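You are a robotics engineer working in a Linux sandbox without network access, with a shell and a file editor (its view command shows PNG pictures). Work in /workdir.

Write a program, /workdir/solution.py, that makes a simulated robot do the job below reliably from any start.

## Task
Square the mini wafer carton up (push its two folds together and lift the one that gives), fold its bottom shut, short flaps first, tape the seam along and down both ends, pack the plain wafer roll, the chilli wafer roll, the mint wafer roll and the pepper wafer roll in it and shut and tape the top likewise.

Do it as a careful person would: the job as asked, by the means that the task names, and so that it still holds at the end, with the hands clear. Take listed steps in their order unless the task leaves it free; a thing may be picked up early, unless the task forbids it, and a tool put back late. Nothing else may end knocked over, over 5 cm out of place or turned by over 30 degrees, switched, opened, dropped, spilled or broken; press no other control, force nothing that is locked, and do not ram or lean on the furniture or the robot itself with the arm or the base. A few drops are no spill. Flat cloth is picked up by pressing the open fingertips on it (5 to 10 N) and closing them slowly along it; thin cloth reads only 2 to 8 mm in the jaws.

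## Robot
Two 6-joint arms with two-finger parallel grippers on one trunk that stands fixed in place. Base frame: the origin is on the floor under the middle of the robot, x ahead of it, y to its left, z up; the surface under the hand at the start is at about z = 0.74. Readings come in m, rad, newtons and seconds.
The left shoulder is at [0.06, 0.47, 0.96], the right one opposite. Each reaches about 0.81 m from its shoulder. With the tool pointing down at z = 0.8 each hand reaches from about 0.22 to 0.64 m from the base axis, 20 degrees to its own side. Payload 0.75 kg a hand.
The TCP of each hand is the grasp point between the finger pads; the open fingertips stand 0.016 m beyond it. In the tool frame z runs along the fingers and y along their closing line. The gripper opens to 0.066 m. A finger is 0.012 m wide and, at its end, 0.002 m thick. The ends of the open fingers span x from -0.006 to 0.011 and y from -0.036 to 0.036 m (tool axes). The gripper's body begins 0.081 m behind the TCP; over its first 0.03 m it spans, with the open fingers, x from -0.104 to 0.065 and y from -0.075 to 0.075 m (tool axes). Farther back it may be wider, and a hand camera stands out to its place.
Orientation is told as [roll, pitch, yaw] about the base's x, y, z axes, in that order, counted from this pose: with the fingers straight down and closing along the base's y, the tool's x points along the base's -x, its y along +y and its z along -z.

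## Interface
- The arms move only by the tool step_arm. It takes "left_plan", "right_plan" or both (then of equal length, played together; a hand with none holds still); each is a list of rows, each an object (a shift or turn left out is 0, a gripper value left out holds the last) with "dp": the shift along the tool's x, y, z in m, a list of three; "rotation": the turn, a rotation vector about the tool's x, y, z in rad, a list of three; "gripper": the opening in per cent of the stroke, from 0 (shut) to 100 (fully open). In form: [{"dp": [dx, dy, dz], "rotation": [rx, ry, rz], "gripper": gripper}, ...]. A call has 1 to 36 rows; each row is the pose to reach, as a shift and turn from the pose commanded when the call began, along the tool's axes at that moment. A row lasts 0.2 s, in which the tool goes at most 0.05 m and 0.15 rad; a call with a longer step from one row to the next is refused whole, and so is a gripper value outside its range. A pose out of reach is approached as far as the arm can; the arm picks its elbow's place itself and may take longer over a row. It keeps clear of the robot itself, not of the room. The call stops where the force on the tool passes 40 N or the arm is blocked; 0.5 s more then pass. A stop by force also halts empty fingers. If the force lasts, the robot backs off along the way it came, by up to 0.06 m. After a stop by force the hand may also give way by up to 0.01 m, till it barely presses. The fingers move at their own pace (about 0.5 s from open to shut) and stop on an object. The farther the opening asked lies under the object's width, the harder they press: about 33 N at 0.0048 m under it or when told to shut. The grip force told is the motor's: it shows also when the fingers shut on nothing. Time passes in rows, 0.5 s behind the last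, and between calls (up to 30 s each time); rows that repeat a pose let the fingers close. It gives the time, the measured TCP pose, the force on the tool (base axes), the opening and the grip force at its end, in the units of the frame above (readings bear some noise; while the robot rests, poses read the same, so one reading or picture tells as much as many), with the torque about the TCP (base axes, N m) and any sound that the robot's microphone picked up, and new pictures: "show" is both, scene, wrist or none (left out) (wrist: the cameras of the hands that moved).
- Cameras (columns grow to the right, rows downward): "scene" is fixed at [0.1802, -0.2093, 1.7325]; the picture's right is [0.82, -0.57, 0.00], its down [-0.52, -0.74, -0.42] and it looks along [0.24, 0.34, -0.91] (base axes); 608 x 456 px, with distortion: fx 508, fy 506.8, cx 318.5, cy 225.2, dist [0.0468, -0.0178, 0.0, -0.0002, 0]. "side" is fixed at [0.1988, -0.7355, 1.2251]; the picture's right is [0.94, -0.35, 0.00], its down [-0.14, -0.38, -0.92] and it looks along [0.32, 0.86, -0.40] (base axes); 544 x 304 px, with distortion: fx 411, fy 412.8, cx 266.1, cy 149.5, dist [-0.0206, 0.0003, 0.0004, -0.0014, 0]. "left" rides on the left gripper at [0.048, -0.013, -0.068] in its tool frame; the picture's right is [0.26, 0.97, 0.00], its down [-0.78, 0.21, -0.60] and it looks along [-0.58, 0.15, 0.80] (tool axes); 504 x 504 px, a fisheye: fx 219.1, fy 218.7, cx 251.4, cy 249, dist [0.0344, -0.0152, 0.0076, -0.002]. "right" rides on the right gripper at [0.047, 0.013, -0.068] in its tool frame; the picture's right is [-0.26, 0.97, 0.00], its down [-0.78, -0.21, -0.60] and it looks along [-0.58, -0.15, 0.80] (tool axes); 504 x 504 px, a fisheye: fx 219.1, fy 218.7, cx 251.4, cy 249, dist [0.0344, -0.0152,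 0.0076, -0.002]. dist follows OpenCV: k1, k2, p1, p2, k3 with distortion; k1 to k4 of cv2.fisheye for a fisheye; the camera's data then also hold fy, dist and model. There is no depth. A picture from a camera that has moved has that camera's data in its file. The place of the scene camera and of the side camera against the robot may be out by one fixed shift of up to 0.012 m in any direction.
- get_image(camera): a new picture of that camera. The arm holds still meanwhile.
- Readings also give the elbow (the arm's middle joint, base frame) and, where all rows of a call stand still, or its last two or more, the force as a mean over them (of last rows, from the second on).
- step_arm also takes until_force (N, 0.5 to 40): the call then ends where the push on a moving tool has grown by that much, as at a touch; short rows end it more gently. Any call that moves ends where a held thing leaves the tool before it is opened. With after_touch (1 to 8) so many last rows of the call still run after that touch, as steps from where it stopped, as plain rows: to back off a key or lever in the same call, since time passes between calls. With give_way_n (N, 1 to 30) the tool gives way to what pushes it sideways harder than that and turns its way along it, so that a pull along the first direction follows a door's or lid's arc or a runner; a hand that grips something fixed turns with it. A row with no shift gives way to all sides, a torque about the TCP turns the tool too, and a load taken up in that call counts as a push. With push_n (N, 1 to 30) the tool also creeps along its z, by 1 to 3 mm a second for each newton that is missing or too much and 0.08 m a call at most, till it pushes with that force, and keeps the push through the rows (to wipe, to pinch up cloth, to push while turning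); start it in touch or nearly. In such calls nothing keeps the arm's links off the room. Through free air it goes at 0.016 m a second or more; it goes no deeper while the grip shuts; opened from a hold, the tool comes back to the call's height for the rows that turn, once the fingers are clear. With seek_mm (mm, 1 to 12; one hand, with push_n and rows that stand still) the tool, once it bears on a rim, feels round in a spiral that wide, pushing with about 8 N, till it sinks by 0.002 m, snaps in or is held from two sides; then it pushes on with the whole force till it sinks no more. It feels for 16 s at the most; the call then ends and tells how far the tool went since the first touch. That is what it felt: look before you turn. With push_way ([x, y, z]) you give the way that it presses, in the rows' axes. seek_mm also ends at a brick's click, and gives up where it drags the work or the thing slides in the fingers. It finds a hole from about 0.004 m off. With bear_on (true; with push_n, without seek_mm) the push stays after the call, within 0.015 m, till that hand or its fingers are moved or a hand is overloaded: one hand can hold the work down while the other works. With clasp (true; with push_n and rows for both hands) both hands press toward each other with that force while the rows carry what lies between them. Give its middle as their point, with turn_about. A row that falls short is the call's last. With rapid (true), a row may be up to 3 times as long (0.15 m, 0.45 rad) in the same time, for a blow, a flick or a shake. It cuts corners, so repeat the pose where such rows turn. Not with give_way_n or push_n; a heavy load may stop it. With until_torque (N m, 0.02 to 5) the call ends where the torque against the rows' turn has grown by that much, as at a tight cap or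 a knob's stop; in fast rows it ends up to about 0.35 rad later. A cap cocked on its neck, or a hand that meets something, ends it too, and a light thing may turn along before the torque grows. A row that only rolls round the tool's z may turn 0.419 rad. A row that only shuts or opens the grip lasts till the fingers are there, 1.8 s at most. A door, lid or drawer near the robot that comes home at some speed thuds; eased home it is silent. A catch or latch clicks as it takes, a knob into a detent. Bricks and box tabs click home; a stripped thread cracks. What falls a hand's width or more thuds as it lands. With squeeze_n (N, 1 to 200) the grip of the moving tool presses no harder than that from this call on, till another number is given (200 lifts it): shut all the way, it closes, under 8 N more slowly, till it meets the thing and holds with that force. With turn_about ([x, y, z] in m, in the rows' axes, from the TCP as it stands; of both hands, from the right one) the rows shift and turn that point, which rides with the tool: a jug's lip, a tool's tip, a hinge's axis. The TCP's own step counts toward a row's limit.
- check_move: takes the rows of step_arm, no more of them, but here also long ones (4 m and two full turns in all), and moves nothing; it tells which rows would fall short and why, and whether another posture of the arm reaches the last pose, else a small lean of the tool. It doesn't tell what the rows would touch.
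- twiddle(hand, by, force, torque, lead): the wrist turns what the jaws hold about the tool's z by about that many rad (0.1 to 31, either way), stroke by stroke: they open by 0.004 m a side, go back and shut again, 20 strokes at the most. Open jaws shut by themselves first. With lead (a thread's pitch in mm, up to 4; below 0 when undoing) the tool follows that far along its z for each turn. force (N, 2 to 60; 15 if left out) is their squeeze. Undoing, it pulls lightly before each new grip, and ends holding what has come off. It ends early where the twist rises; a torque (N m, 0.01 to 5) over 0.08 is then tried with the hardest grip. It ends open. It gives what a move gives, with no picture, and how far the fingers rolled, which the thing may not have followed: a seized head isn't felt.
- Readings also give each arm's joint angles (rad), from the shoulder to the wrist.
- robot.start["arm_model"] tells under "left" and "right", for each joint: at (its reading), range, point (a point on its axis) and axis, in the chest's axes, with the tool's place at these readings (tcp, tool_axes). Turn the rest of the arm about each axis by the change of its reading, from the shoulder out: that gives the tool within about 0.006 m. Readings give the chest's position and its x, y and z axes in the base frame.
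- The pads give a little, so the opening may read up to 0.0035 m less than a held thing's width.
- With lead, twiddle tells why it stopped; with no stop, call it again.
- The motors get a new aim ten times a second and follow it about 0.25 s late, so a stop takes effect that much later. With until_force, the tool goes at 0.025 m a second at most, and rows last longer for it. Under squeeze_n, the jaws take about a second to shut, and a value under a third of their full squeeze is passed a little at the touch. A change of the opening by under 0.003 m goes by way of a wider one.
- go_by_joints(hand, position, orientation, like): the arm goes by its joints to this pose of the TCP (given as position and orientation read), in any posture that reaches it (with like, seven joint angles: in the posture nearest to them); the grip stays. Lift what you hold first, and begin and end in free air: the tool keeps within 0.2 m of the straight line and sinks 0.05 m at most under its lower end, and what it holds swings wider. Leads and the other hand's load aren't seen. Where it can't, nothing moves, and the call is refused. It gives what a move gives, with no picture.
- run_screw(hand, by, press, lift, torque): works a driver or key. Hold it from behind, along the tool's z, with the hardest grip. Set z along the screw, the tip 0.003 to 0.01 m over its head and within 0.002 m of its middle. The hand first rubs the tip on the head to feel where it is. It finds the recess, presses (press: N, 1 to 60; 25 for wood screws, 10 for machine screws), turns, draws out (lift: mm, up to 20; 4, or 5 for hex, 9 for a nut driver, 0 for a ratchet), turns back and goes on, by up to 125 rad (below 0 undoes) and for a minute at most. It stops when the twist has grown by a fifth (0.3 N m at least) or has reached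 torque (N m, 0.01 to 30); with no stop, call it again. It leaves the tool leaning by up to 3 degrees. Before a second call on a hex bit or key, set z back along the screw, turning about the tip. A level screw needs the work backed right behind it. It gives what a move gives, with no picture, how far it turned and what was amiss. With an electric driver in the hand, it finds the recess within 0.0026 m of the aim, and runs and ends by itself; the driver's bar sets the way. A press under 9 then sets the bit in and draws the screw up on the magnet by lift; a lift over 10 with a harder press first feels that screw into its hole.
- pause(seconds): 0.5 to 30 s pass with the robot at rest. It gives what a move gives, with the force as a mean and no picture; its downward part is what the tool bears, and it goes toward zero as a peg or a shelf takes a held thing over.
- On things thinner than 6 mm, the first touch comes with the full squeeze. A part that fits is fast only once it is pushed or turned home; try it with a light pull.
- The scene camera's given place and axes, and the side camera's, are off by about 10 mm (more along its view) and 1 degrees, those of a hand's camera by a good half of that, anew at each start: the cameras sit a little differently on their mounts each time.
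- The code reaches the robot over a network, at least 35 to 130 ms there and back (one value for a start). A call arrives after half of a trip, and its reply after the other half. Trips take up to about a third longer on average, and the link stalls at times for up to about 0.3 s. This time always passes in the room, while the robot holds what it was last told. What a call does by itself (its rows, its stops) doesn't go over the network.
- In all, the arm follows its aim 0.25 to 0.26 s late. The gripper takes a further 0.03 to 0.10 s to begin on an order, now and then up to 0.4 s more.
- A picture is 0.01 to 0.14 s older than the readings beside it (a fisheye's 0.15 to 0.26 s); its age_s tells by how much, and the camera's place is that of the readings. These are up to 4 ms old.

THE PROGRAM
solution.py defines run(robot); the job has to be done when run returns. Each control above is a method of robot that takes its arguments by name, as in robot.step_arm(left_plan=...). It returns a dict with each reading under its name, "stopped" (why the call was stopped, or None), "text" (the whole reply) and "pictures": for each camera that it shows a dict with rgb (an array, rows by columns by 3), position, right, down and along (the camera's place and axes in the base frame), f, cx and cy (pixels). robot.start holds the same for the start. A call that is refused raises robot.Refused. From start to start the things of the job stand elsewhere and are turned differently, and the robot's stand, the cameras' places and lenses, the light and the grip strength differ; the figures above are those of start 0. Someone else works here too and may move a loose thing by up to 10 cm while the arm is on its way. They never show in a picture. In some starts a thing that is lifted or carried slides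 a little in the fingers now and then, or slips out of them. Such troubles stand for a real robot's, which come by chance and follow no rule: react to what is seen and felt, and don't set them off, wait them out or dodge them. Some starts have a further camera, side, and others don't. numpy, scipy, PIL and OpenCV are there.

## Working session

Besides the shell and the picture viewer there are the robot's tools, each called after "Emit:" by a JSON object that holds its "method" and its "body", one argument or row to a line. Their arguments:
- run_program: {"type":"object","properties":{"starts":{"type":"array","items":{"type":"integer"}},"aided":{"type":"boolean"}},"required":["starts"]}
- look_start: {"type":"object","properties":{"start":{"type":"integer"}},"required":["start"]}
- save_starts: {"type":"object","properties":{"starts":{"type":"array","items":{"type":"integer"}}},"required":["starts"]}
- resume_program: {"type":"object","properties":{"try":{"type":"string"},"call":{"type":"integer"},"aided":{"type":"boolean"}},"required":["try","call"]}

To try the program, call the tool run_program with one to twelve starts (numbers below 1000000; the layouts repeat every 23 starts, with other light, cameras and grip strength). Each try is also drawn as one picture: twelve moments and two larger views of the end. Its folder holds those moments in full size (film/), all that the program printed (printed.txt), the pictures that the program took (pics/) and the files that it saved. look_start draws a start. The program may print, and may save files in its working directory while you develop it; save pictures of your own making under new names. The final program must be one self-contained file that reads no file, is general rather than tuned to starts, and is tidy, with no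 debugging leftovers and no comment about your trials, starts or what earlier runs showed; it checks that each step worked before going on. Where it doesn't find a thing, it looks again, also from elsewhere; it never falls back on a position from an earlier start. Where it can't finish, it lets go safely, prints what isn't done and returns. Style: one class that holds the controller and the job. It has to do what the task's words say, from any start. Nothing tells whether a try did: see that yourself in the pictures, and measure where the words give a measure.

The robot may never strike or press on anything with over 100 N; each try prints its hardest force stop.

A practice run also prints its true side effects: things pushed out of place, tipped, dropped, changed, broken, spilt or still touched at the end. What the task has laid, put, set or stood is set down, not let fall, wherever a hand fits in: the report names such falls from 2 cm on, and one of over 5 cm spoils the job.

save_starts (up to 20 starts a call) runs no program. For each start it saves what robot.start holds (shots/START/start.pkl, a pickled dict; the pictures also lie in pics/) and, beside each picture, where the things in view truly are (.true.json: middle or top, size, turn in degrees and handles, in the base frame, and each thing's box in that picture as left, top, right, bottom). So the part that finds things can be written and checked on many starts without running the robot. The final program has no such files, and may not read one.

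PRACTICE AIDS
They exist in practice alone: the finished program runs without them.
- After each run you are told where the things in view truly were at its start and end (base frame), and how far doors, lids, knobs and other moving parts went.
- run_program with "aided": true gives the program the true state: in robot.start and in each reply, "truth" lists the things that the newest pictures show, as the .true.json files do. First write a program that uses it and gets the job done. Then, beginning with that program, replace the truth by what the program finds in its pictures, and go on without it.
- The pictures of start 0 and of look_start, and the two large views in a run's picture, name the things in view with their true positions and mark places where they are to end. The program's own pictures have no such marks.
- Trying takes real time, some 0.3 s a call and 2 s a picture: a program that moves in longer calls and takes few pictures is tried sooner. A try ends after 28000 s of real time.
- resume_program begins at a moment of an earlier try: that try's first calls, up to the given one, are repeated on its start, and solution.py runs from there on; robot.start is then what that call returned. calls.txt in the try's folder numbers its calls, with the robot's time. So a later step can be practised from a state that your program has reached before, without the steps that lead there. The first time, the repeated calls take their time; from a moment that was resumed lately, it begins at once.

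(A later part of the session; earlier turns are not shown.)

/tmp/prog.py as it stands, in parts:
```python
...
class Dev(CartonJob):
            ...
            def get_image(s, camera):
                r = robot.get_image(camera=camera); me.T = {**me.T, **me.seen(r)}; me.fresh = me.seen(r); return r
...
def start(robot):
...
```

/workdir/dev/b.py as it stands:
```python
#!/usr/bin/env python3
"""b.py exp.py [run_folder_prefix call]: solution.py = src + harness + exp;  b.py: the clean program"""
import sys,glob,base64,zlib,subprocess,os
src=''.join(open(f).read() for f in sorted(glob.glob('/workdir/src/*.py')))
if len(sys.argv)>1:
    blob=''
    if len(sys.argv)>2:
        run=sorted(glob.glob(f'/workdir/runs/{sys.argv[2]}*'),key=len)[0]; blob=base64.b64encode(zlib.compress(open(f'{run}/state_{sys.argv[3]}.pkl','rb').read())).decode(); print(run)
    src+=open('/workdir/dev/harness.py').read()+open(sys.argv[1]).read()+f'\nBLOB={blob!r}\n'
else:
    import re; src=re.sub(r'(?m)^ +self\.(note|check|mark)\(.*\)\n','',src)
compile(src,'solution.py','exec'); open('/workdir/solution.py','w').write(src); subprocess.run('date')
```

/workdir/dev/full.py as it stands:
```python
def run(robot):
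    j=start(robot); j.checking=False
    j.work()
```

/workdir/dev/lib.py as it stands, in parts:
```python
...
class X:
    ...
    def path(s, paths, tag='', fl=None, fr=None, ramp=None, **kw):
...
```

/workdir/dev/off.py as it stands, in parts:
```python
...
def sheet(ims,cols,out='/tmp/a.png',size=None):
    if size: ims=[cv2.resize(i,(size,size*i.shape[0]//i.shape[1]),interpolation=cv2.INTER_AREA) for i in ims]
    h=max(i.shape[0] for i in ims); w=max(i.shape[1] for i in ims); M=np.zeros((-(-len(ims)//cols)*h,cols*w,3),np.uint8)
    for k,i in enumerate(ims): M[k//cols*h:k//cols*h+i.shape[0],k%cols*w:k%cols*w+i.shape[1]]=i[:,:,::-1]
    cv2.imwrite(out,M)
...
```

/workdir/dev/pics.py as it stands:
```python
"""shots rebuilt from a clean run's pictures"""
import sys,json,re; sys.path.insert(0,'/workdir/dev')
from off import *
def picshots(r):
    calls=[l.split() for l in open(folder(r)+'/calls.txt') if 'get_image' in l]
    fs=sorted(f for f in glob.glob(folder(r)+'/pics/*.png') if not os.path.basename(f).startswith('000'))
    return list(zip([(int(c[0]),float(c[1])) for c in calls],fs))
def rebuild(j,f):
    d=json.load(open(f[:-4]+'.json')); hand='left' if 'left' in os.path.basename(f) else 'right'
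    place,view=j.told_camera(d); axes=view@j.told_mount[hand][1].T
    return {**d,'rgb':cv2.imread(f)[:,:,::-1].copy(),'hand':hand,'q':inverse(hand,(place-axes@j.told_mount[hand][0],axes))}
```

View /tmp/a.png

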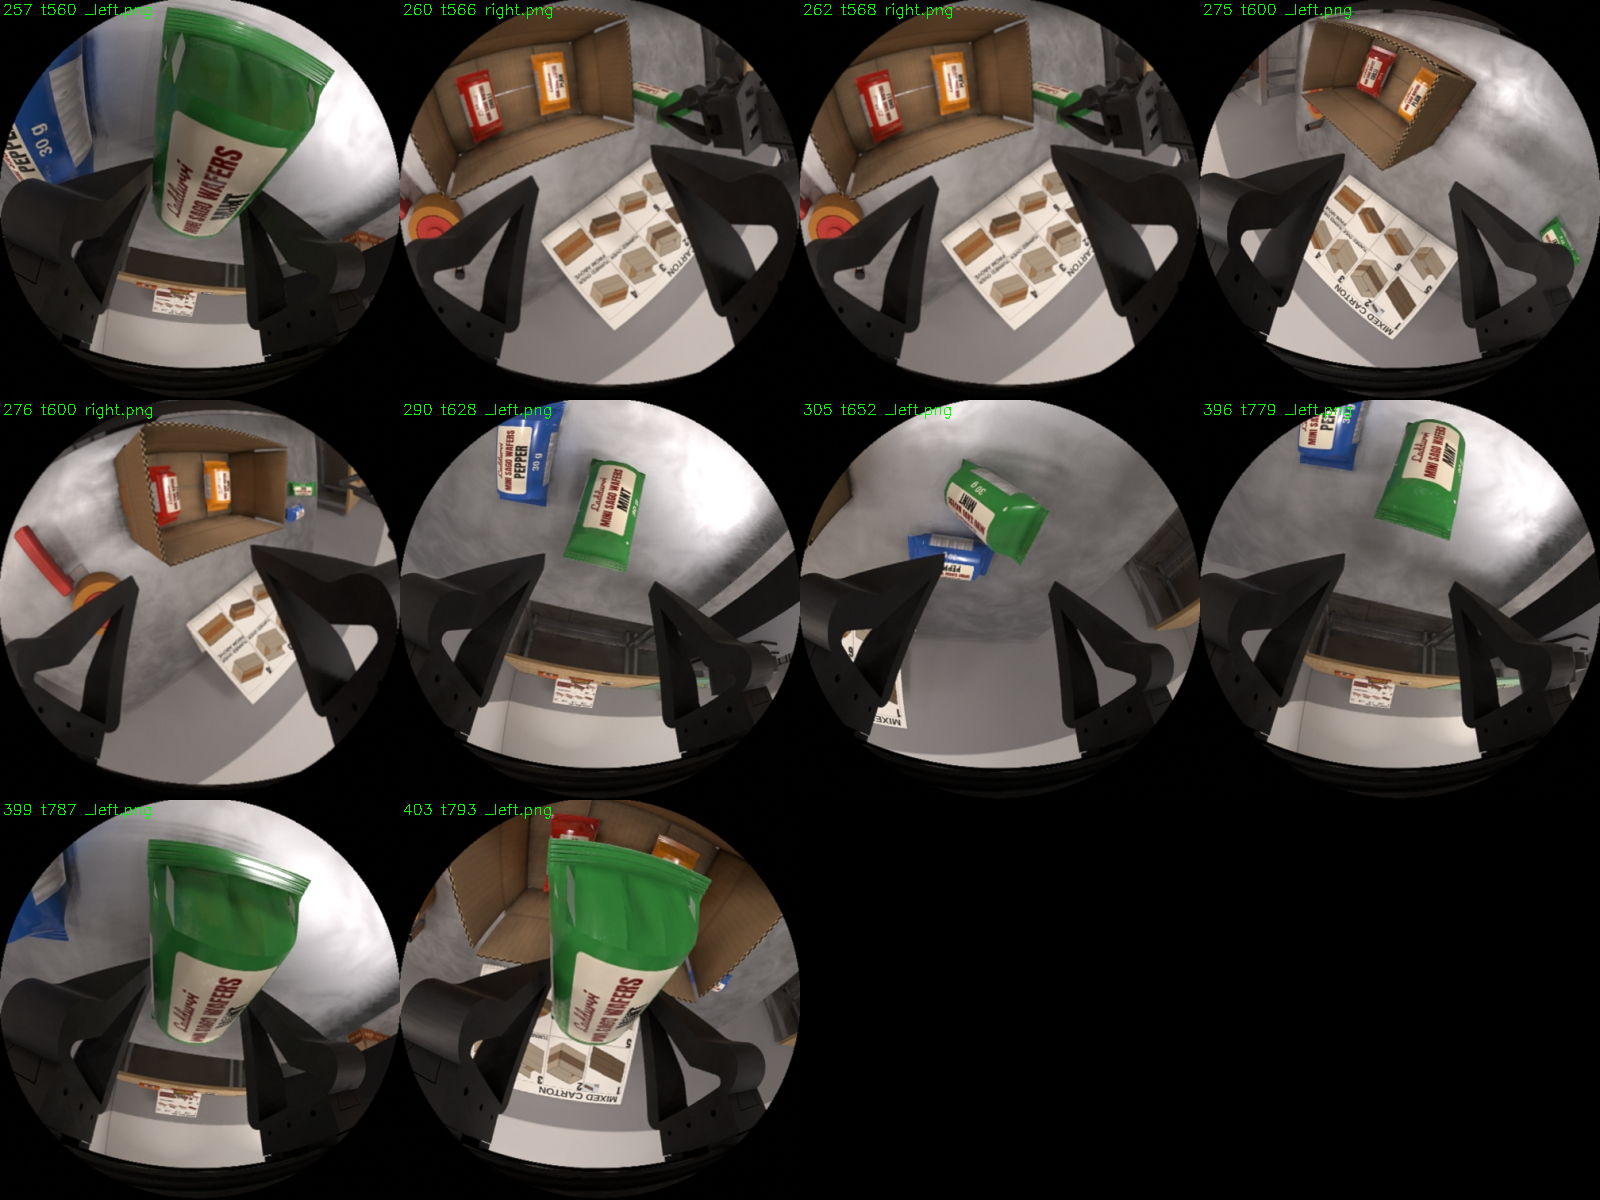

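```bash
cd /workdir; python dev/b.py dev/full.py
```

```text
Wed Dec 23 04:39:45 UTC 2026
```

Emit:
{"method": "run_program", "body": {
  "starts": [225,209,212,216,220],
  "aided": true
}}

```text
start 225: the program ran to its end; ended at 926 s after 428 calls; force stops 0; side effects: none; picture: runs/123_start225/film.png
truly, at the start (base frame, m): mini wafer carton middle [0.365, 0.032, 0.742], turned -90.0 degrees; plain wafer roll middle [0.25, 0.27, 0.765], turned -88.0 degrees; mini wafer carton inside top [0.33, 0.032, 0.816], turned -90.0 degrees; chilli wafer roll middle [0.336, 0.262, 0.765], turned -93.0 degrees; mint wafer roll middle [0.422, 0.27, 0.765], turned -89.0 degrees; pepper wafer roll middle [0.508, 0.262, 0.765], turned -92.0 degrees; mini wafer carton front bottom flap middle [0.287, 0.032, 0.742], turned to 0.0 degrees (shut 90.0, open 0.0); mini wafer carton left bottom flap middle [0.291, 0.08, 0.748], turned to 0.0 degrees (shut 90.0, open 0.0); mini wafer carton back bottom flap middle [0.287, -0.112, 0.751], turned to 0.0 degrees (shut 90.0, open 0.0); mini wafer carton left wall middle [0.365, 0.08, 0.748], turned to 2.0 degrees (shut 90.0, open 0.0); mini wafer carton back wall middle [0.365, -0.112, 0.751], turned to 178.0 degrees (shut 90.0, open 0.0); mini wafer carton front top flap middle [0.443, 0.032, 0.742], turned to 0.0 degrees (shut 90.0, open 0.0); mini wafer carton left top flap middle [0.439, 0.08, 0.748], turned to 0.0 degrees (shut 90.0, open 0.0); mini wafer carton back top flap middle [0.443, -0.112, 0.751], turned to 0.0 degrees (shut 90.0, open 0.0); red tape gun middle [0.384, -0.376, 0.769], turned 10.0 degrees
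truly, at the end (base frame, m): mini wafer carton middle [0.447, -0.04, 0.782], turned -89.0 degrees; plain wafer roll middle [0.375, 0.051, 0.772], turned 4.0 degrees; mini wafer carton inside top [0.373, -0.041, 0.748], turned -89.0 degrees; chilli wafer roll middle [0.38, -0.136, 0.772], turned -179.0 degrees; mint wafer roll middle [0.373, -0.009, 0.769], turned -178.0 degrees; pepper wafer roll middle [0.373, -0.073, 0.769], turned -176.0 degrees; red tape gun middle [0.392, -0.385, 0.769], turned 1.0 degrees; mini wafer carton right wall middle [0.375, -0.164, 0.782], turned to 89.5 degrees (shut 90.0, open 0.0); mini wafer carton right top flap middle [0.374, -0.127, 0.819], turned to 89.9 degrees (shut 90.0, open 0.0); mini wafer carton left wall middle [0.371, 0.08, 0.782], turned to 89.5 degrees (shut 90.0, open 0.0); mini wafer carton left top flap middle [0.372, 0.043, 0.819], turned to 89.9 degrees (shut 90.0, open 0.0); mini wafer carton back top flap middle [0.336, -0.043, 0.823], turned to 90.0 degrees (shut 90.0, open 0.0)
truly, parts that move: mini wafer carton front bottom flap turns from 90 (shut) to 0 (open) degrees: 0 at the start, 0 to 90.3 on the way, 90 at the end; mini wafer carton left bottom flap turns from 90 (shut) to 0 (open) degrees: 0 at the start, 0 to 107 on the way, 89.7 at the end; mini wafer carton back bottom flap turns from 90 (shut) to 0 (open) degrees: 0 at the start, 0 to 90.3 on the way, 90 at the end; mini wafer carton left wall turns from 90 (shut) to 0 (open) degrees: 2 at the start, 2 to 135 on the way, 89.5 at the end; mini wafer carton back wall turns from 90 (shut) to 0 (open) degrees: 178 at the start, 45 to 178 on the way, 90.5 at the end; mini wafer carton front top flap turns from 90 (shut) to 0 (open) degrees: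 0 at the start, -1.1 to 90.3 on the way, 90.3 at the end; mini wafer carton left top flap turns from 90 (shut) to 0 (open) degrees: 0 at the start, 0 to 106.6 on the way, 89.9 at the end; mini wafer carton back top flap turns from 90 (shut) to 0 (open) degrees: 0 at the start, -2 to 90.3 on the way, 90 at the end
Trouble while trying to pack the plain roll: the plain roll is not well between the fingers.
The carton is packed and taped.

start 209: the program ran to its end; ended at 933 s after 437 calls; force stops 0; side effects: none; picture: runs/123_start209/film.png
truly, at the start (base frame, m): mini wafer carton middle [0.383, 0.056, 0.742], turned -93.0 degrees; plain wafer roll middle [0.294, 0.248, 0.765], turned -81.0 degrees; mini wafer carton inside top [0.348, 0.058, 0.816], turned -93.0 degrees; chilli wafer roll middle [0.374, 0.277, 0.765], turned -94.0 degrees; mint wafer roll middle [0.474, 0.311, 0.765], turned -102.0 degrees; pepper wafer roll middle [0.571, 0.319, 0.765], turned -104.0 degrees; mini wafer carton front bottom flap middle [0.305, 0.06, 0.742], turned to 0.0 degrees (shut 90.0, open 0.0); mini wafer carton left bottom flap middle [0.311, 0.107, 0.748], turned to 0.0 degrees (shut 90.0, open 0.0); mini wafer carton back bottom flap middle [0.299, -0.085, 0.751], turned to 0.0 degrees (shut 90.0, open 0.0); mini wafer carton left wall middle [0.385, 0.104, 0.748], turned to 2.0 degrees (shut 90.0, open 0.0); mini wafer carton back wall middle [0.376, -0.089, 0.751], turned to 178.0 degrees (shut 90.0, open 0.0); mini wafer carton front top flap middle [0.46, 0.052, 0.742], turned to 0.0 degrees (shut 90.0, open 0.0); mini wafer carton left top flap middle [0.459, 0.1, 0.748], turned to 0.0 degrees (shut 90.0, open 0.0); mini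 wafer carton back top flap middle [0.454, -0.092, 0.751], turned to 0.0 degrees (shut 90.0, open 0.0); carton leaflet middle [0.708, 0.032, 0.873], turned -90.0 degrees
truly, at the end (base frame, m): mini wafer carton middle [0.459, -0.034, 0.782], turned -89.0 degrees; plain wafer roll middle [0.378, 0.051, 0.772], turned -173.0 degrees; mini wafer carton inside top [0.385, -0.036, 0.748], turned -89.0 degrees; chilli wafer roll middle [0.394, -0.132, 0.772], turned -178.0 degrees; mint wafer roll middle [0.391, -0.002, 0.769], turned -178.0 degrees; pepper wafer roll middle [0.385, -0.071, 0.769], turned 2.0 degrees; red tape gun middle [0.439, -0.381, 0.769], turned 6.0 degrees; mini wafer carton right wall middle [0.388, -0.159, 0.782], turned to 89.1 degrees (shut 90.0, open 0.0); mini wafer carton right top flap middle [0.387, -0.122, 0.819], turned to 89.9 degrees (shut 90.0, open 0.0); mini wafer carton left wall middle [0.382, 0.085, 0.782], turned to 89.1 degrees (shut 90.0, open 0.0); mini wafer carton left top flap middle [0.384, 0.048, 0.819], turned to 89.9 degrees (shut 90.0, open 0.0); mini wafer carton back top flap middle [0.348, -0.039, 0.823], turned to 90.0 degrees (shut 90.0, open 0.0)
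truly, parts that move: mini wafer carton front bottom flap turns from 90 (shut) to 0 (open) degrees: 0 at the start, -0.9 to 90.3 on the way, 90 at the end; mini wafer carton left bottom flap turns from 90 (shut) to 0 (open) degrees: 0 at the start, 0 to 107.2 on the way, 89.7 at the end; mini wafer carton back bottom flap turns from 90 (shut) to 0 (open) degrees: 0 at the start, -1.5 to 90.3 on the way, 90 at the end; mini wafer carton left wall turns from 90 (shut) to 0 (open) degrees: 2 at the start, 2 to 135 on the way, 89.1 at the end; mini wafer carton back wall turns from 90 (shut) to 0 (open) degrees: 178 at the start, 45 to 178 on the way, 90.9 at the end; mini wafer carton front top flap turns from 90 (shut) to 0 (open) degrees: 0 at the start, -2.6 to 90.3 on the way, 90.3 at the end; mini wafer carton left top flap turns from 90 (shut) to 0 (open) degrees: 0 at the start, 0 to 107 on the way, 89.9 at the end; mini wafer carton back top flap turns from 90 (shut) to 0 (open) degrees: 0 at the start, -2.5 to 90.3 on the way, 90 at the end
#282 travel |l 573,340,935 e=0,0,0 F=3,-2,0 g=29/0  STOP stopped in row 2 (left hand): the held thing left the tool; the comman
Trouble while trying to pack the pepper roll: stopped in row 2 (left hand): the held thing left the tool; the commanded pose is now the measured one.
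The carton is packed and taped.

start 212: the program ran to its end; ended at 957 s after 428 calls; force stops 0; side effects: none; picture: runs/123_start212/film.png
truly, at the start (base frame, m): mini wafer carton middle [0.28, 0.056, 0.742], turned -79.0 degrees; plain wafer roll middle [0.25, 0.296, 0.765], turned -82.0 degrees; mini wafer carton inside top [0.246, 0.049, 0.816], turned -79.0 degrees; chilli wafer roll middle [0.336, 0.269, 0.765], turned -85.0 degrees; mint wafer roll middle [0.425, 0.275, 0.765], turned -80.0 degrees; pepper wafer roll middle [0.524, 0.305, 0.765], turned -82.0 degrees; mini wafer carton left wall middle [0.27, 0.102, 0.748], turned to 2.0 degrees (shut 90.0, open 0.0); mini wafer carton left top flap middle [0.343, 0.117, 0.748], turned to 0.0 degrees (shut 90.0, open 0.0); mini wafer carton front top flap middle [0.356, 0.071, 0.742], turned to 0.0 degrees (shut 90.0, open 0.0); mini wafer carton left bottom flap middle [0.198, 0.088, 0.748], turned to 0.0 degrees (shut 90.0, open 0.0); mini wafer carton front bottom flap middle [0.204, 0.04, 0.742], turned to 0.0 degrees (shut 90.0, open 0.0); mini wafer carton back wall middle [0.308, -0.087, 0.751], turned to 178.0 degrees (shut 90.0, open 0.0); mini wafer carton back top flap middle [0.385, -0.071, 0.751], turned to 0.0 degrees (shut 90.0, open 0.0); mini wafer carton back bottom flap middle [0.232, -0.102, 0.751], turned to 0.0 degrees (shut 90.0, open 0.0); mini wafer carton right wall middle [0.318, -0.133, 0.744], turned to 2.0 degrees (shut 90.0, open 0.0); mini wafer carton right top flap middle [0.39, -0.119, 0.744], turned to -0.0 degrees (shut 90.0, open 0.0)
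truly, at the end (base frame, m): mini wafer carton middle [0.451, -0.031, 0.782], turned -89.0 degrees; plain wafer roll middle [0.377, 0.056, 0.772], turned -177.0 degrees; mini wafer carton inside top [0.377, -0.033, 0.748], turned -89.0 degrees; chilli wafer roll middle [0.384, -0.129, 0.772], turned -178.0 degrees; mint wafer roll middle [0.377, -0.002, 0.769], turned -177.0 degrees; pepper wafer roll middle [0.382, -0.061, 0.769], turned -177.0 degrees; red tape gun middle [0.389, -0.381, 0.769], turned 5.0 degrees; mini wafer carton right wall middle [0.379, -0.156, 0.782], turned to 88.7 degrees (shut 90.0, open 0.0); mini wafer carton right top flap middle [0.377, -0.119, 0.819], turned to 89.9 degrees (shut 90.0, open 0.0); mini wafer carton right bottom flap middle [0.377, -0.119, 0.745], turned to 89.7 degrees (shut 90.0, open 0.0); mini wafer carton left wall middle [0.374, 0.088, 0.782], turned to 88.7 degrees (shut 90.0, open 0.0); mini wafer carton back top flap middle [0.339, -0.036, 0.823], turned to 90.0 degrees (shut 90.0, open 0.0); mini wafer carton left top flap middle [0.376, 0.051, 0.819], turned to 89.9 degrees (shut 90.0, open 0.0)
truly, parts that move: mini wafer carton left wall turns from 90 (shut) to 0 (open) degrees: 2 at the start, 2 to 135 on the way, 88.7 at the end; mini wafer carton left top flap turns from 90 (shut) to 0 (open) degrees: 0 at the start, 0 to 107.3 on the way, 89.9 at the end; mini wafer carton front top flap turns from 90 (shut) to 0 (open) degrees: 0 at the start, -0.3 to 90.3 on the way, 90.3 at the end; mini wafer carton left bottom flap turns from 90 (shut) to 0 (open) degrees: 0 at the start, 0 to 107.2 on the way, 89.7 at the end; mini wafer carton front bottom flap turns from 90 (shut) to 0 (open) degrees: 0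 at the start, -1.5 to 90.3 on the way, 90 at the end; mini wafer carton back wall turns from 90 (shut) to 0 (open) degrees: 178 at the start, 45 to 178 on the way, 91.3 at the end; mini wafer carton back top flap turns from 90 (shut) to 0 (open) degrees: 0 at the start, -2.9 to 90.3 on the way, 90 at the end; mini wafer carton back bottom flap turns from 90 (shut) to 0 (open) degrees: 0 at the start, -1.5 to 90.3 on the way, 90 at the end
#307 shut_flaps |r 416,-59,837 e=0,0,0 F=2,1,6 g=39/0  STOP stopped in row 14 (right hand): the held thing left the tool; the comm
Trouble while trying to fold the long top flaps: stopped in row 14 (right hand): the held thing left the tool; the commanded pose is now the measured one.
The carton is packed and taped.

start 216: the program ran to its end; ended at 924 s after 436 calls; force stops 0; side effects: none; picture: runs/123_start216/film.png
truly, at the start (base frame, m): mini wafer carton middle [0.365, 0.032, 0.742], turned -90.0 degrees; plain wafer roll middle [0.25, 0.27, 0.765], turned -88.0 degrees; mini wafer carton inside top [0.33, 0.032, 0.816], turned -90.0 degrees; chilli wafer roll middle [0.336, 0.262, 0.765], turned -93.0 degrees; mint wafer roll middle [0.422, 0.27, 0.765], turned -89.0 degrees; pepper wafer roll middle [0.508, 0.262, 0.765], turned -92.0 degrees; mini wafer carton front bottom flap middle [0.287, 0.032, 0.742], turned to 0.0 degrees (shut 90.0, open 0.0); mini wafer carton left bottom flap middle [0.291, 0.08, 0.748], turned to 0.0 degrees (shut 90.0, open 0.0); mini wafer carton left wall middle [0.365, 0.08, 0.748], turned to 2.0 degrees (shut 90.0, open 0.0); mini wafer carton back bottom flap middle [0.287, -0.112, 0.751], turned to 0.0 degrees (shut 90.0, open 0.0); mini wafer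 carton back wall middle [0.365, -0.112, 0.751], turned to 178.0 degrees (shut 90.0, open 0.0); mini wafer carton front top flap middle [0.443, 0.032, 0.742], turned to 0.0 degrees (shut 90.0, open 0.0); mini wafer carton left top flap middle [0.439, 0.08, 0.748], turned to 0.0 degrees (shut 90.0, open 0.0); mini wafer carton back top flap middle [0.443, -0.112, 0.751], turned to 0.0 degrees (shut 90.0, open 0.0); red tape gun middle [0.384, -0.376, 0.769], turned 10.0 degrees
truly, at the end (base frame, m): mini wafer carton middle [0.457, -0.039, 0.782], turned -89.0 degrees; plain wafer roll middle [0.378, 0.051, 0.772], turned -175.0 degrees; mini wafer carton inside top [0.382, -0.041, 0.748], turned -89.0 degrees; chilli wafer roll middle [0.391, -0.136, 0.772], turned -178.0 degrees; mint wafer roll middle [0.382, -0.006, 0.769], turned -178.0 degrees; pepper wafer roll middle [0.382, -0.073, 0.769], turned -176.0 degrees; red tape gun middle [0.391, -0.381, 0.769], turned 5.0 degrees; mini wafer carton right wall middle [0.385, -0.163, 0.782], turned to 89.2 degrees (shut 90.0, open 0.0); mini wafer carton right top flap middle [0.384, -0.126, 0.819], turned to 89.9 degrees (shut 90.0, open 0.0); mini wafer carton left wall middle [0.38, 0.08, 0.782], turned to 89.2 degrees (shut 90.0, open 0.0); mini wafer carton back top flap middle [0.345, -0.043, 0.823], turned to 90.0 degrees (shut 90.0, open 0.0); mini wafer carton left top flap middle [0.381, 0.043, 0.819], turned to 89.9 degrees (shut 90.0, open 0.0)
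truly, parts that move: mini wafer carton front bottom flap turns from 90 (shut) to 0 (open) degrees: 0 at the start, 0 to 90.3 on the way, 90 at the end; mini wafer carton left bottom flap turns from 90 (shut) to 0 (open) degrees: 0 at the start, 0 to 107 on the way, 89.7 at the end; mini wafer carton left wall turns from 90 (shut) to 0 (open) degrees: 2 at the start, 2 to 135 on the way, 89.2 at the end; mini wafer carton back bottom flap turns from 90 (shut) to 0 (open) degrees: 0 at the start, 0 to 90.3 on the way, 90 at the end; mini wafer carton back wall turns from 90 (shut) to 0 (open) degrees: 178 at the start, 45 to 178 on the way, 90.8 at the end; mini wafer carton front top flap turns from 90 (shut) to 0 (open) degrees: 0 at the start, -0.5 to 90.3 on the way, 90.3 at the end; mini wafer carton left top flap turns from 90 (shut) to 0 (open) degrees: 0 at the start, 0 to 106.6 on the way, 89.9 at the end; mini wafer carton back top flap turns from 90 (shut) to 0 (open) degrees: 0 at the start, -2.6 to 90.3 on the way, 90 at the end
#257 take_roll |l 414,299,938 e=0,0,0 F=0,-1,2 g=31/0  STOP stopped in row 9 (left hand): the held thing left the tool; the comman
Trouble while trying to pack the mint roll: stopped in row 9 (left hand): the held thing left the tool; the commanded pose is now the measured one.
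The carton is packed and taped.

start 220: the program ran to its end; ended at 1093 s after 494 calls; force stops 0; side effects: none; picture: runs/123_start220/film.png
truly, at the start (base frame, m): mini wafer carton middle [0.365, 0.032, 0.742], turned -90.0 degrees; plain wafer roll middle [0.25, 0.27, 0.765], turned -88.0 degrees; mini wafer carton inside top [0.33, 0.032, 0.816], turned -90.0 degrees; chilli wafer roll middle [0.336, 0.262, 0.765], turned -93.0 degrees; mint wafer roll middle [0.422, 0.27, 0.765], turned -89.0 degrees; pepper wafer roll middle [0.508, 0.262, 0.765], turned -92.0 degrees; mini wafer carton front bottom flap middle [0.287, 0.032, 0.742], turned to 0.0 degrees (shut 90.0, open 0.0); mini wafer carton left bottom flap middle [0.291, 0.08, 0.748], turned to 0.0 degrees (shut 90.0, open 0.0); mini wafer carton left wall middle [0.365, 0.08, 0.748], turned to 2.0 degrees (shut 90.0, open 0.0); mini wafer carton back bottom flap middle [0.287, -0.112, 0.751], turned to 0.0 degrees (shut 90.0, open 0.0); mini wafer carton back wall middle [0.365, -0.112, 0.751], turned to 178.0 degrees (shut 90.0, open 0.0); mini wafer carton front top flap middle [0.443, 0.032, 0.742], turned to 0.0 degrees (shut 90.0, open 0.0); mini wafer carton left top flap middle [0.439, 0.08, 0.748], turned to 0.0 degrees (shut 90.0, open 0.0); mini wafer carton right bottom flap middle [0.291, -0.16, 0.744], turned to -0.0 degrees (shut 90.0, open 0.0); mini wafer carton right wall middle [0.365, -0.16, 0.744], turned to 2.0 degrees (shut 90.0, open 0.0); mini wafer carton back top flap middle [0.443, -0.112, 0.751], turned to 0.0 degrees (shut 90.0, open 0.0)
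truly, at the end (base frame, m): mini wafer carton middle [0.453, -0.037, 0.782], turned -90.0 degrees; plain wafer roll middle [0.379, 0.052, 0.772], turned -176.0 degrees; mini wafer carton inside top [0.379, -0.037, 0.748], turned -90.0 degrees; chilli wafer roll middle [0.382, -0.134, 0.772], turned -178.0 degrees; mint wafer roll middle [0.38, -0.009, 0.769], turned -177.0 degrees; pepper wafer roll middle [0.379, -0.069, 0.769], turned -179.0 degrees; red tape gun middle [0.394, -0.383, 0.769], turned 2.0 degrees; mini wafer carton right wall middle [0.38, -0.161, 0.782], turned to 88.6 degrees (shut 90.0, open 0.0); mini wafer carton right top flap middle [0.379, -0.124, 0.819], turned to 89.9 degrees (shut 90.0, open 0.0); mini wafer carton right bottom flap middle [0.379, -0.124, 0.745], turned to 89.7 degrees (shut 90.0, open 0.0); mini wafer carton left wall middle [0.378, 0.083, 0.782], turned to 88.6 degrees (shut 90.0, open 0.0); mini wafer carton left top flap middle [0.379, 0.046, 0.819], turned to 89.9 degrees (shut 90.0, open 0.0); mini wafer carton back top flap middle [0.342, -0.041, 0.823], turned to 90.0 degrees (shut 90.0, open 0.0)
truly, parts that move: mini wafer carton front bottom flap turns from 90 (shut) to 0 (open) degrees: 0 at the start, 0 to 90.3 on the way, 90 at the end; mini wafer carton left bottom flap turns from 90 (shut) to 0 (open) degrees: 0 at the start, 0 to 107.2 on the way, 89.7 at the end; mini wafer carton left wall turns from 90 (shut) to 0 (open) degrees: 2 at the start, 2 to 135 on the way, 88.6 at the end; mini wafer carton back bottom flap turns from 90 (shut) to 0 (open) degrees: 0 at the start, 0 to 90.3 on the way, 90 at the end; mini wafer carton back wall turns from 90 (shut) to 0 (open) degrees: 178 at the start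, 45 to 178 on the way, 91.4 at the end; mini wafer carton front top flap turns from 90 (shut) to 0 (open) degrees: 0 at the start, -1.4 to 90.3 on the way, 90.3 at the end; mini wafer carton left top flap turns from 90 (shut) to 0 (open) degrees: 0 at the start, 0 to 107.5 on the way, 89.9 at the end; mini wafer carton right bottom flap turns from 90 (shut) to 0 (open) degrees: -0 at the start, -0 to 105.5 on the way, 89.7 at the end
The carton is packed and taped.
```

```bash
cd /workdir; cat > solution.py <<'EOF'
import numpy as np, cv2
def run(robot):
    print({k:robot.start[k] for k in robot.start if k.startswith('left_') and 'joint' not in k}, robot.start['stopped'])
    ims=[]
    for c in ('scene','left','right'):
        r=robot.get_image(camera=c); L=r.get('truth',[]); L=L['things'] if isinstance(L,dict) else L
        print(c,[(t['name'],t['centre'],t['yaw'],t['tilt']) for t in L if 'mint' in t['name'] or 'pepper' in t['name']])
        ims.append(cv2.resize(r['pictures'][c]['rgb'],(600,500))[:,:,::-1])
    cv2.imwrite('three.png',np.hstack(ims))
EOF
```

```text
(no output)
```

Emit:
{"method": "resume_program", "body": {
  "try": "122_start225",
  "call": 269,
  "aided": true
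}}

```text
start 225: the program ran to its end; ended at 588 s after 3 calls; force stops 0; side effects: roll mint is still touched; picture: runs/124_start225/film.png
truly, at the start (base frame, m): mini wafer carton middle [0.365, 0.032, 0.742], turned -90.0 degrees; plain wafer roll middle [0.25, 0.27, 0.765], turned -88.0 degrees; mini wafer carton inside top [0.33, 0.032, 0.816], turned -90.0 degrees; chilli wafer roll middle [0.336, 0.262, 0.765], turned -93.0 degrees; mint wafer roll middle [0.422, 0.27, 0.765], turned -89.0 degrees; pepper wafer roll middle [0.508, 0.262, 0.765], turned -92.0 degrees; mini wafer carton front bottom flap middle [0.287, 0.032, 0.742], turned to 0.0 degrees (shut 90.0, open 0.0); mini wafer carton left bottom flap middle [0.291, 0.08, 0.748], turned to 0.0 degrees (shut 90.0, open 0.0); mini wafer carton back bottom flap middle [0.287, -0.112, 0.751], turned to 0.0 degrees (shut 90.0, open 0.0); mini wafer carton left wall middle [0.365, 0.08, 0.748], turned to 2.0 degrees (shut 90.0, open 0.0); mini wafer carton back wall middle [0.365, -0.112, 0.751], turned to 178.0 degrees (shut 90.0, open 0.0); mini wafer carton front top flap middle [0.443, 0.032, 0.742], turned to 0.0 degrees (shut 90.0, open 0.0); mini wafer carton left top flap middle [0.439, 0.08, 0.748], turned to 0.0 degrees (shut 90.0, open 0.0); mini wafer carton back top flap middle [0.443, -0.112, 0.751], turned to 0.0 degrees (shut 90.0, open 0.0); red tape gun middle [0.384, -0.376, 0.769], turned 10.0 degrees
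truly, at the end (base frame, m): mini wafer carton middle [0.394, -0.145, 0.782], turned -103.0 degrees; plain wafer roll middle [0.337, -0.07, 0.772], turned 167.0 degrees; mini wafer carton inside top [0.322, -0.128, 0.748], turned -103.0 degrees; chilli wafer roll middle [0.315, -0.186, 0.772], turned 168.0 degrees; mint wafer roll middle [0.423, 0.292, 0.781], turned -90.0 degrees; pepper wafer roll middle [0.508, 0.262, 0.765], turned -92.0 degrees; mini wafer carton front top flap middle [0.394, -0.145, 0.86], turned to -0.6 degrees (shut 90.0, open 0.0); mini wafer carton right top flap middle [0.295, -0.248, 0.856], turned to -0.0 degrees (shut 90.0, open 0.0); mini wafer carton back top flap middle [0.249, -0.113, 0.86], turned to 0.1 degrees (shut 90.0, open 0.0); mini wafer carton left top flap middle [0.348, -0.011, 0.856], turned to 1.5 degrees (shut 90.0, open 0.0); mini wafer carton right wall middle [0.295, -0.248, 0.782], turned to 89.3 degrees (shut 90.0, open 0.0); mini wafer carton back wall middle [0.249, -0.113, 0.782], turned to 90.7 degrees (shut 90.0, open 0.0); mini wafer carton left wall middle [0.348, -0.01, 0.782], turned to 89.3 degrees (shut 90.0, open 0.0); mini wafer carton front bottom flap middle [0.358, -0.136, 0.742], turned to 90.0 degrees (shut 90.0, open 0.0); mini wafer carton right bottom flap middle [0.302, -0.212, 0.745], turned to 89.7 degrees (shut 90.0, open 0.0); mini wafer carton back bottom flap middle [0.285, -0.121, 0.742], turned to 90.0 degrees (shut 90.0, open 0.0)
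truly, parts that move: mini wafer carton front bottom flap turns from 90 (shut) to 0 (open) degrees: 0 at the start, 0 to 90.3 on the way, 90 at the end; mini wafer carton left bottom flap turns from 90 (shut) to 0 (open) degrees: 0 at the start, 0 to 107 on the way, 89.7 at the end; mini wafer carton back bottom flap turns from 90 (shut) to 0 (open) degrees: 0 at the start, 0 to 90.3 on the way, 90 at the end; mini wafer carton left wall turns from 90 (shut) to 0 (open) degrees: 2 at the start, 2 to 135 on the way, 89.3 at the end; mini wafer carton back wall turns from 90 (shut) to 0 (open) degrees: 178 at the start, 45 to 178 on the way, 90.7 at the end; mini wafer carton front top flap turns from 90 (shut) to 0 (open) degrees: 0 at the start, -1.2 to 4 on the way, -0.6 at the end; mini wafer carton left top flap turns from 90 (shut) to 0 (open) degrees: 0 at the start, 0 to 1.5 on the way, 1.5 at the end; mini wafer carton back top flap turns from 90 (shut) to 0 (open) degrees: 0 at the start, -2.1 to 2.8 on the way, 0.1 at the end
{'left_position': [0.4218, 0.2886, 0.7739], 'left_orientation': [-0.049, -0.319, 1.678], 'left_wrist_force': [-1.6, 0.0, 7.5], 'left_mean force': [-0.94, 0.41, 8.14], 'left_moment': [0.01, 0.1, 0.03], 'left_finger_gap': 0.0479, 'left_finger_force': 9.8, 'left_elbow': [0.2399, 0.3454, 1.1705]} None
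scene [('mint wafer roll', [0.423, 0.292, 0.781], -90.0, 53), ('pepper wafer roll', [0.508, 0.262, 0.765], -92.0, 0)]
left [('mint wafer roll', [0.423, 0.292, 0.781], -90.0, 53), ('pepper wafer roll', [0.508, 0.262, 0.765], -92.0, 0)]
right [('mint wafer roll', [0.423, 0.292, 0.781], -90.0, 53), ('pepper wafer roll', [0.508, 0.262, 0.765], -92.0, 0)]
```

View /workdir/runs/124_start225/three.png

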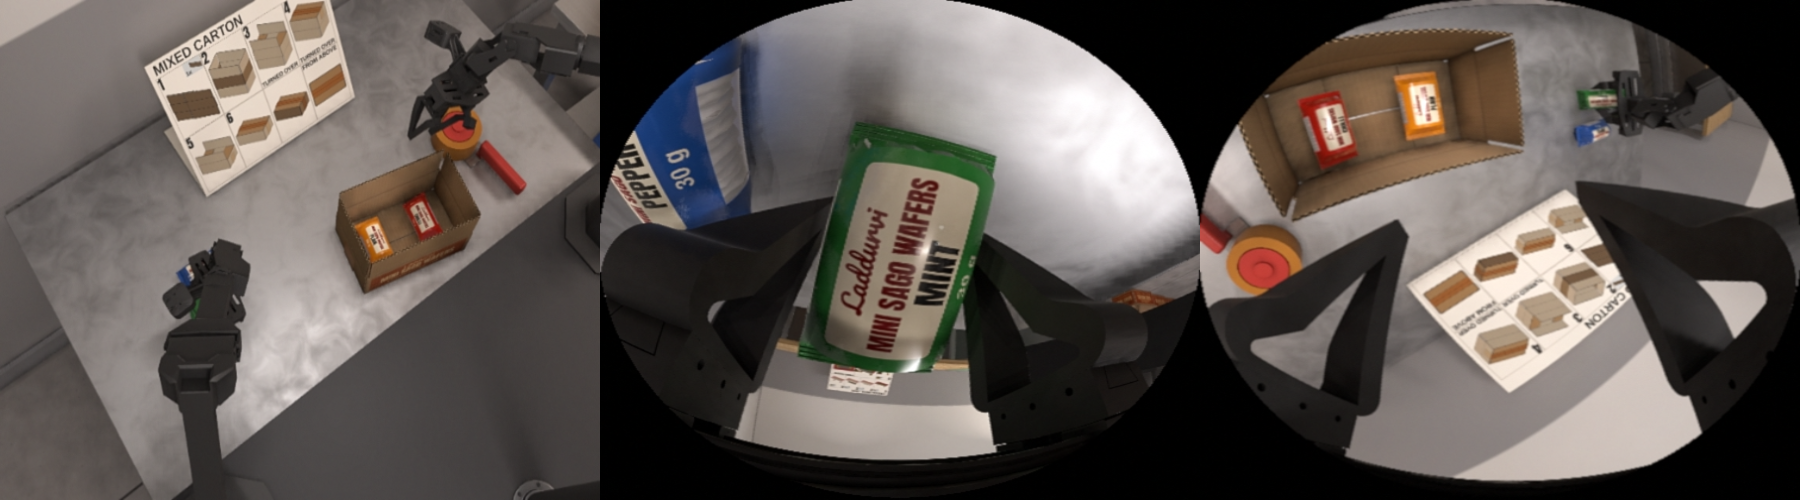

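```bash
cd /workdir; sed -n 88,135p runs/122_start209/calls.txt | awk '{printf "%s:%s:%s ", $1,$2,substr($4,1,4)}'; echo; sed -n 88,118p runs/123_start209/calls.txt | awk '{printf "%s:%s:%s ", $1,$2,substr($4,1,4)}'; echo; grep -E "shut_flaps" runs/123_start209/moves.txt | head -20 | cut -c1-150; python - <<'EOF'
import sys; sys.path.insert(0,'/workdir/dev')
from pics import *
ims=[]
for r,a,b in (('122_start209',84,135),('122_start216',232,262)):
    sel=[(n,t,f) for (n,t),f in picshots(r) if a<=n<=b]
    for n,t,f in sel[:12]:
        im=cv2.resize(cv2.imread(f)[:,:,::-1],(260,260),interpolation=cv2.INTER_AREA).copy(); cv2.putText(im,f'{r[-3:]} {n} t{t:.0f} {f[-9:-4]}',(2,14),0,0.5,(0,255,0),1); ims.append(im)
sheet(ims,6)
EOF
```

```text
88:187.1:get_ 89:189.6:step 90:194.9:step 91:197.5:step 92:199.1:step 93:199.2:get_ 94:199.3:get_ 95:204.9:step 96:205.0:get_ 97:205.1:get_ 98:208.5:step 99:210.3:step 100:213.9:step 101:215.9:step 102:219.3:step 103:221.5:step 104:223.1:step 105:224.5:step 106:226.7:step 107:229.3:step 108:230.7:step 109:233.5:step 110:234.9:step 111:237.9:step 112:248.4:paus 113:250.2:step 114:251.6:step 115:252.6:step 116:253.8:step 117:254.8:step 118:258.7:step 119:259.5:go_b 120:263.3:step 121:264.2:go_b 122:266.6:step 123:266.6:get_ 124:266.8:get_ 125:271.4:step 126:271.5:get_ 127:271.6:get_ 128:275.2:step 129:277.0:step 130:281.1:step 131:283.8:step 132:287.8:step 133:290.5:step 134:292.7:step 135:295.0:step 
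88:208.1:step 89:210.7:step 90:212.3:step 91:212.4:get_ 92:212.5:get_ 93:218.2:step 94:218.3:get_ 95:218.4:get_ 96:221.8:step 97:223.6:step 98:227.8:step 99:229.9:step 100:233.3:step 101:235.5:step 102:237.1:step 103:238.5:step 104:240.7:step 105:243.3:step 106:244.7:step 107:247.5:step 108:249.0:step 109:252.0:step 110:262.6:paus 111:264.4:step 112:268.3:step 113:268.3:get_ 114:268.4:get_ 115:274.1:step 116:274.2:get_ 117:274.3:get_ 118:277.8:step 
#96 shut_flaps |l 343,40,884 e=-1,0,3 F=-2,2,8 g=0/26 |r 434,-130,899 e=1,2,5 F=1,-1,8 g=66/0 
#97 shut_flaps |l 343,39,884 e=-1,-1,3 F=1,0,22 g=0/26 |r 434,-131,897 e=1,1,3 F=4,-0,22 g=65/0 
#98 shut_flaps |r 408,-130,909 e=2,-2,5 F=2,-2,16 g=35/1 
#99 shut_flaps |l 344,103,969 e=0,2,-2 F=3,-3,-1 g=0/26 
#100 shut_flaps |l 270,-110,952 e=-1,-1,-3 F=0,-1,1 g=0/26 
#101 shut_flaps |l 313,-113,944 e=-6,-4,1 F=-9,4,4 g=0/25 
#102 shut_flaps |l 335,-110,919 e=-6,-1,-6 F=-6,2,5 g=0/26 
#103 shut_flaps |l 339,-110,899 e=-9,-1,-11 F=-6,2,7 g=0/26 
#104 shut_flaps |r 425,-128,915 e=4,-1,6 F=-1,-3,6 g=62/0 
#105 shut_flaps |r 420,-187,1028 e=-0,-0,1 F=0,0,-1 g=62/0 
#106 shut_flaps |l 347,-108,896 e=-2,2,-1 F=-1,2,20 g=0/26 
#108 shut_flaps |r 431,-140,951 e=0,-1,-2 F=2,1,1 g=0/26 
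#109 shut_flaps |r 393,-140,897 e=3,-2,-2 F=5,-3,17 g=0/26 
#111 shut_flaps |l 351,-107,998 e=2,3,-0 F=-1,-1,-1 g=0/26 |r 387,-135,997 e=-3,4,-2 F=1,-0,-2 g=0/26 
#329 shut_flaps |l 345,103,815 e=2,-1,5 F=-1,1,5 g=0/25 |r 438,-60,826 e=2,2,4 F=-2,-2,6 g=65/0 
#330 shut_flaps |l 345,103,812 e=3,-1,3 F=2,-2,14 g=0/26 |r 439,-59,826 e=3,3,3 F=1,0,17 g=65/0 
#331 shut_flaps |r 413,-61,836 e=5,-2,3 F=6,4,15 g=34/1 
#332 shut_flaps |l 342,165,897 e=-0,0,-3 F=2,-2,-2 g=0/26 
#333 shut_flaps |l 275,-47,882 e=1,-0,-2 F=1,-0,2 g=0/26 
#334 shut_flaps |l 317,-49,869 e=-5,-2,-2 F=-10,4,4 g=0/26 
```

View /tmp/a.png

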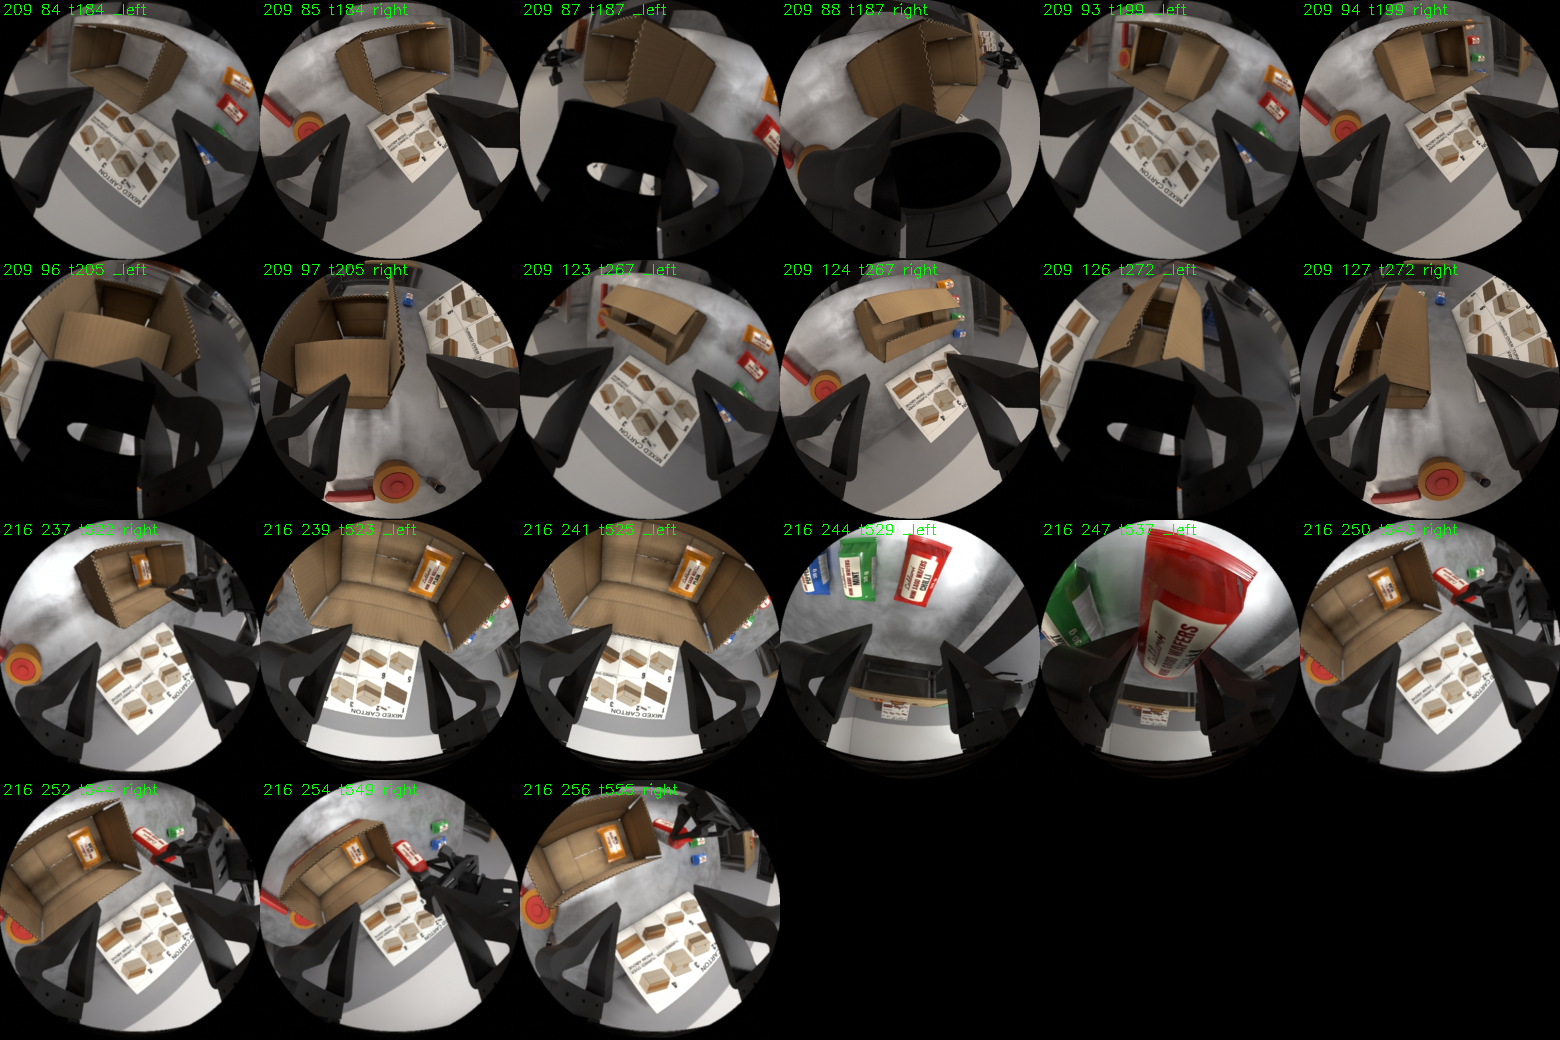

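```bash
cd /workdir; cat > solution.py <<'EOF'
def run(robot):
    print(robot.start['text'][:1500])
EOF
```

```text
(no output)
```

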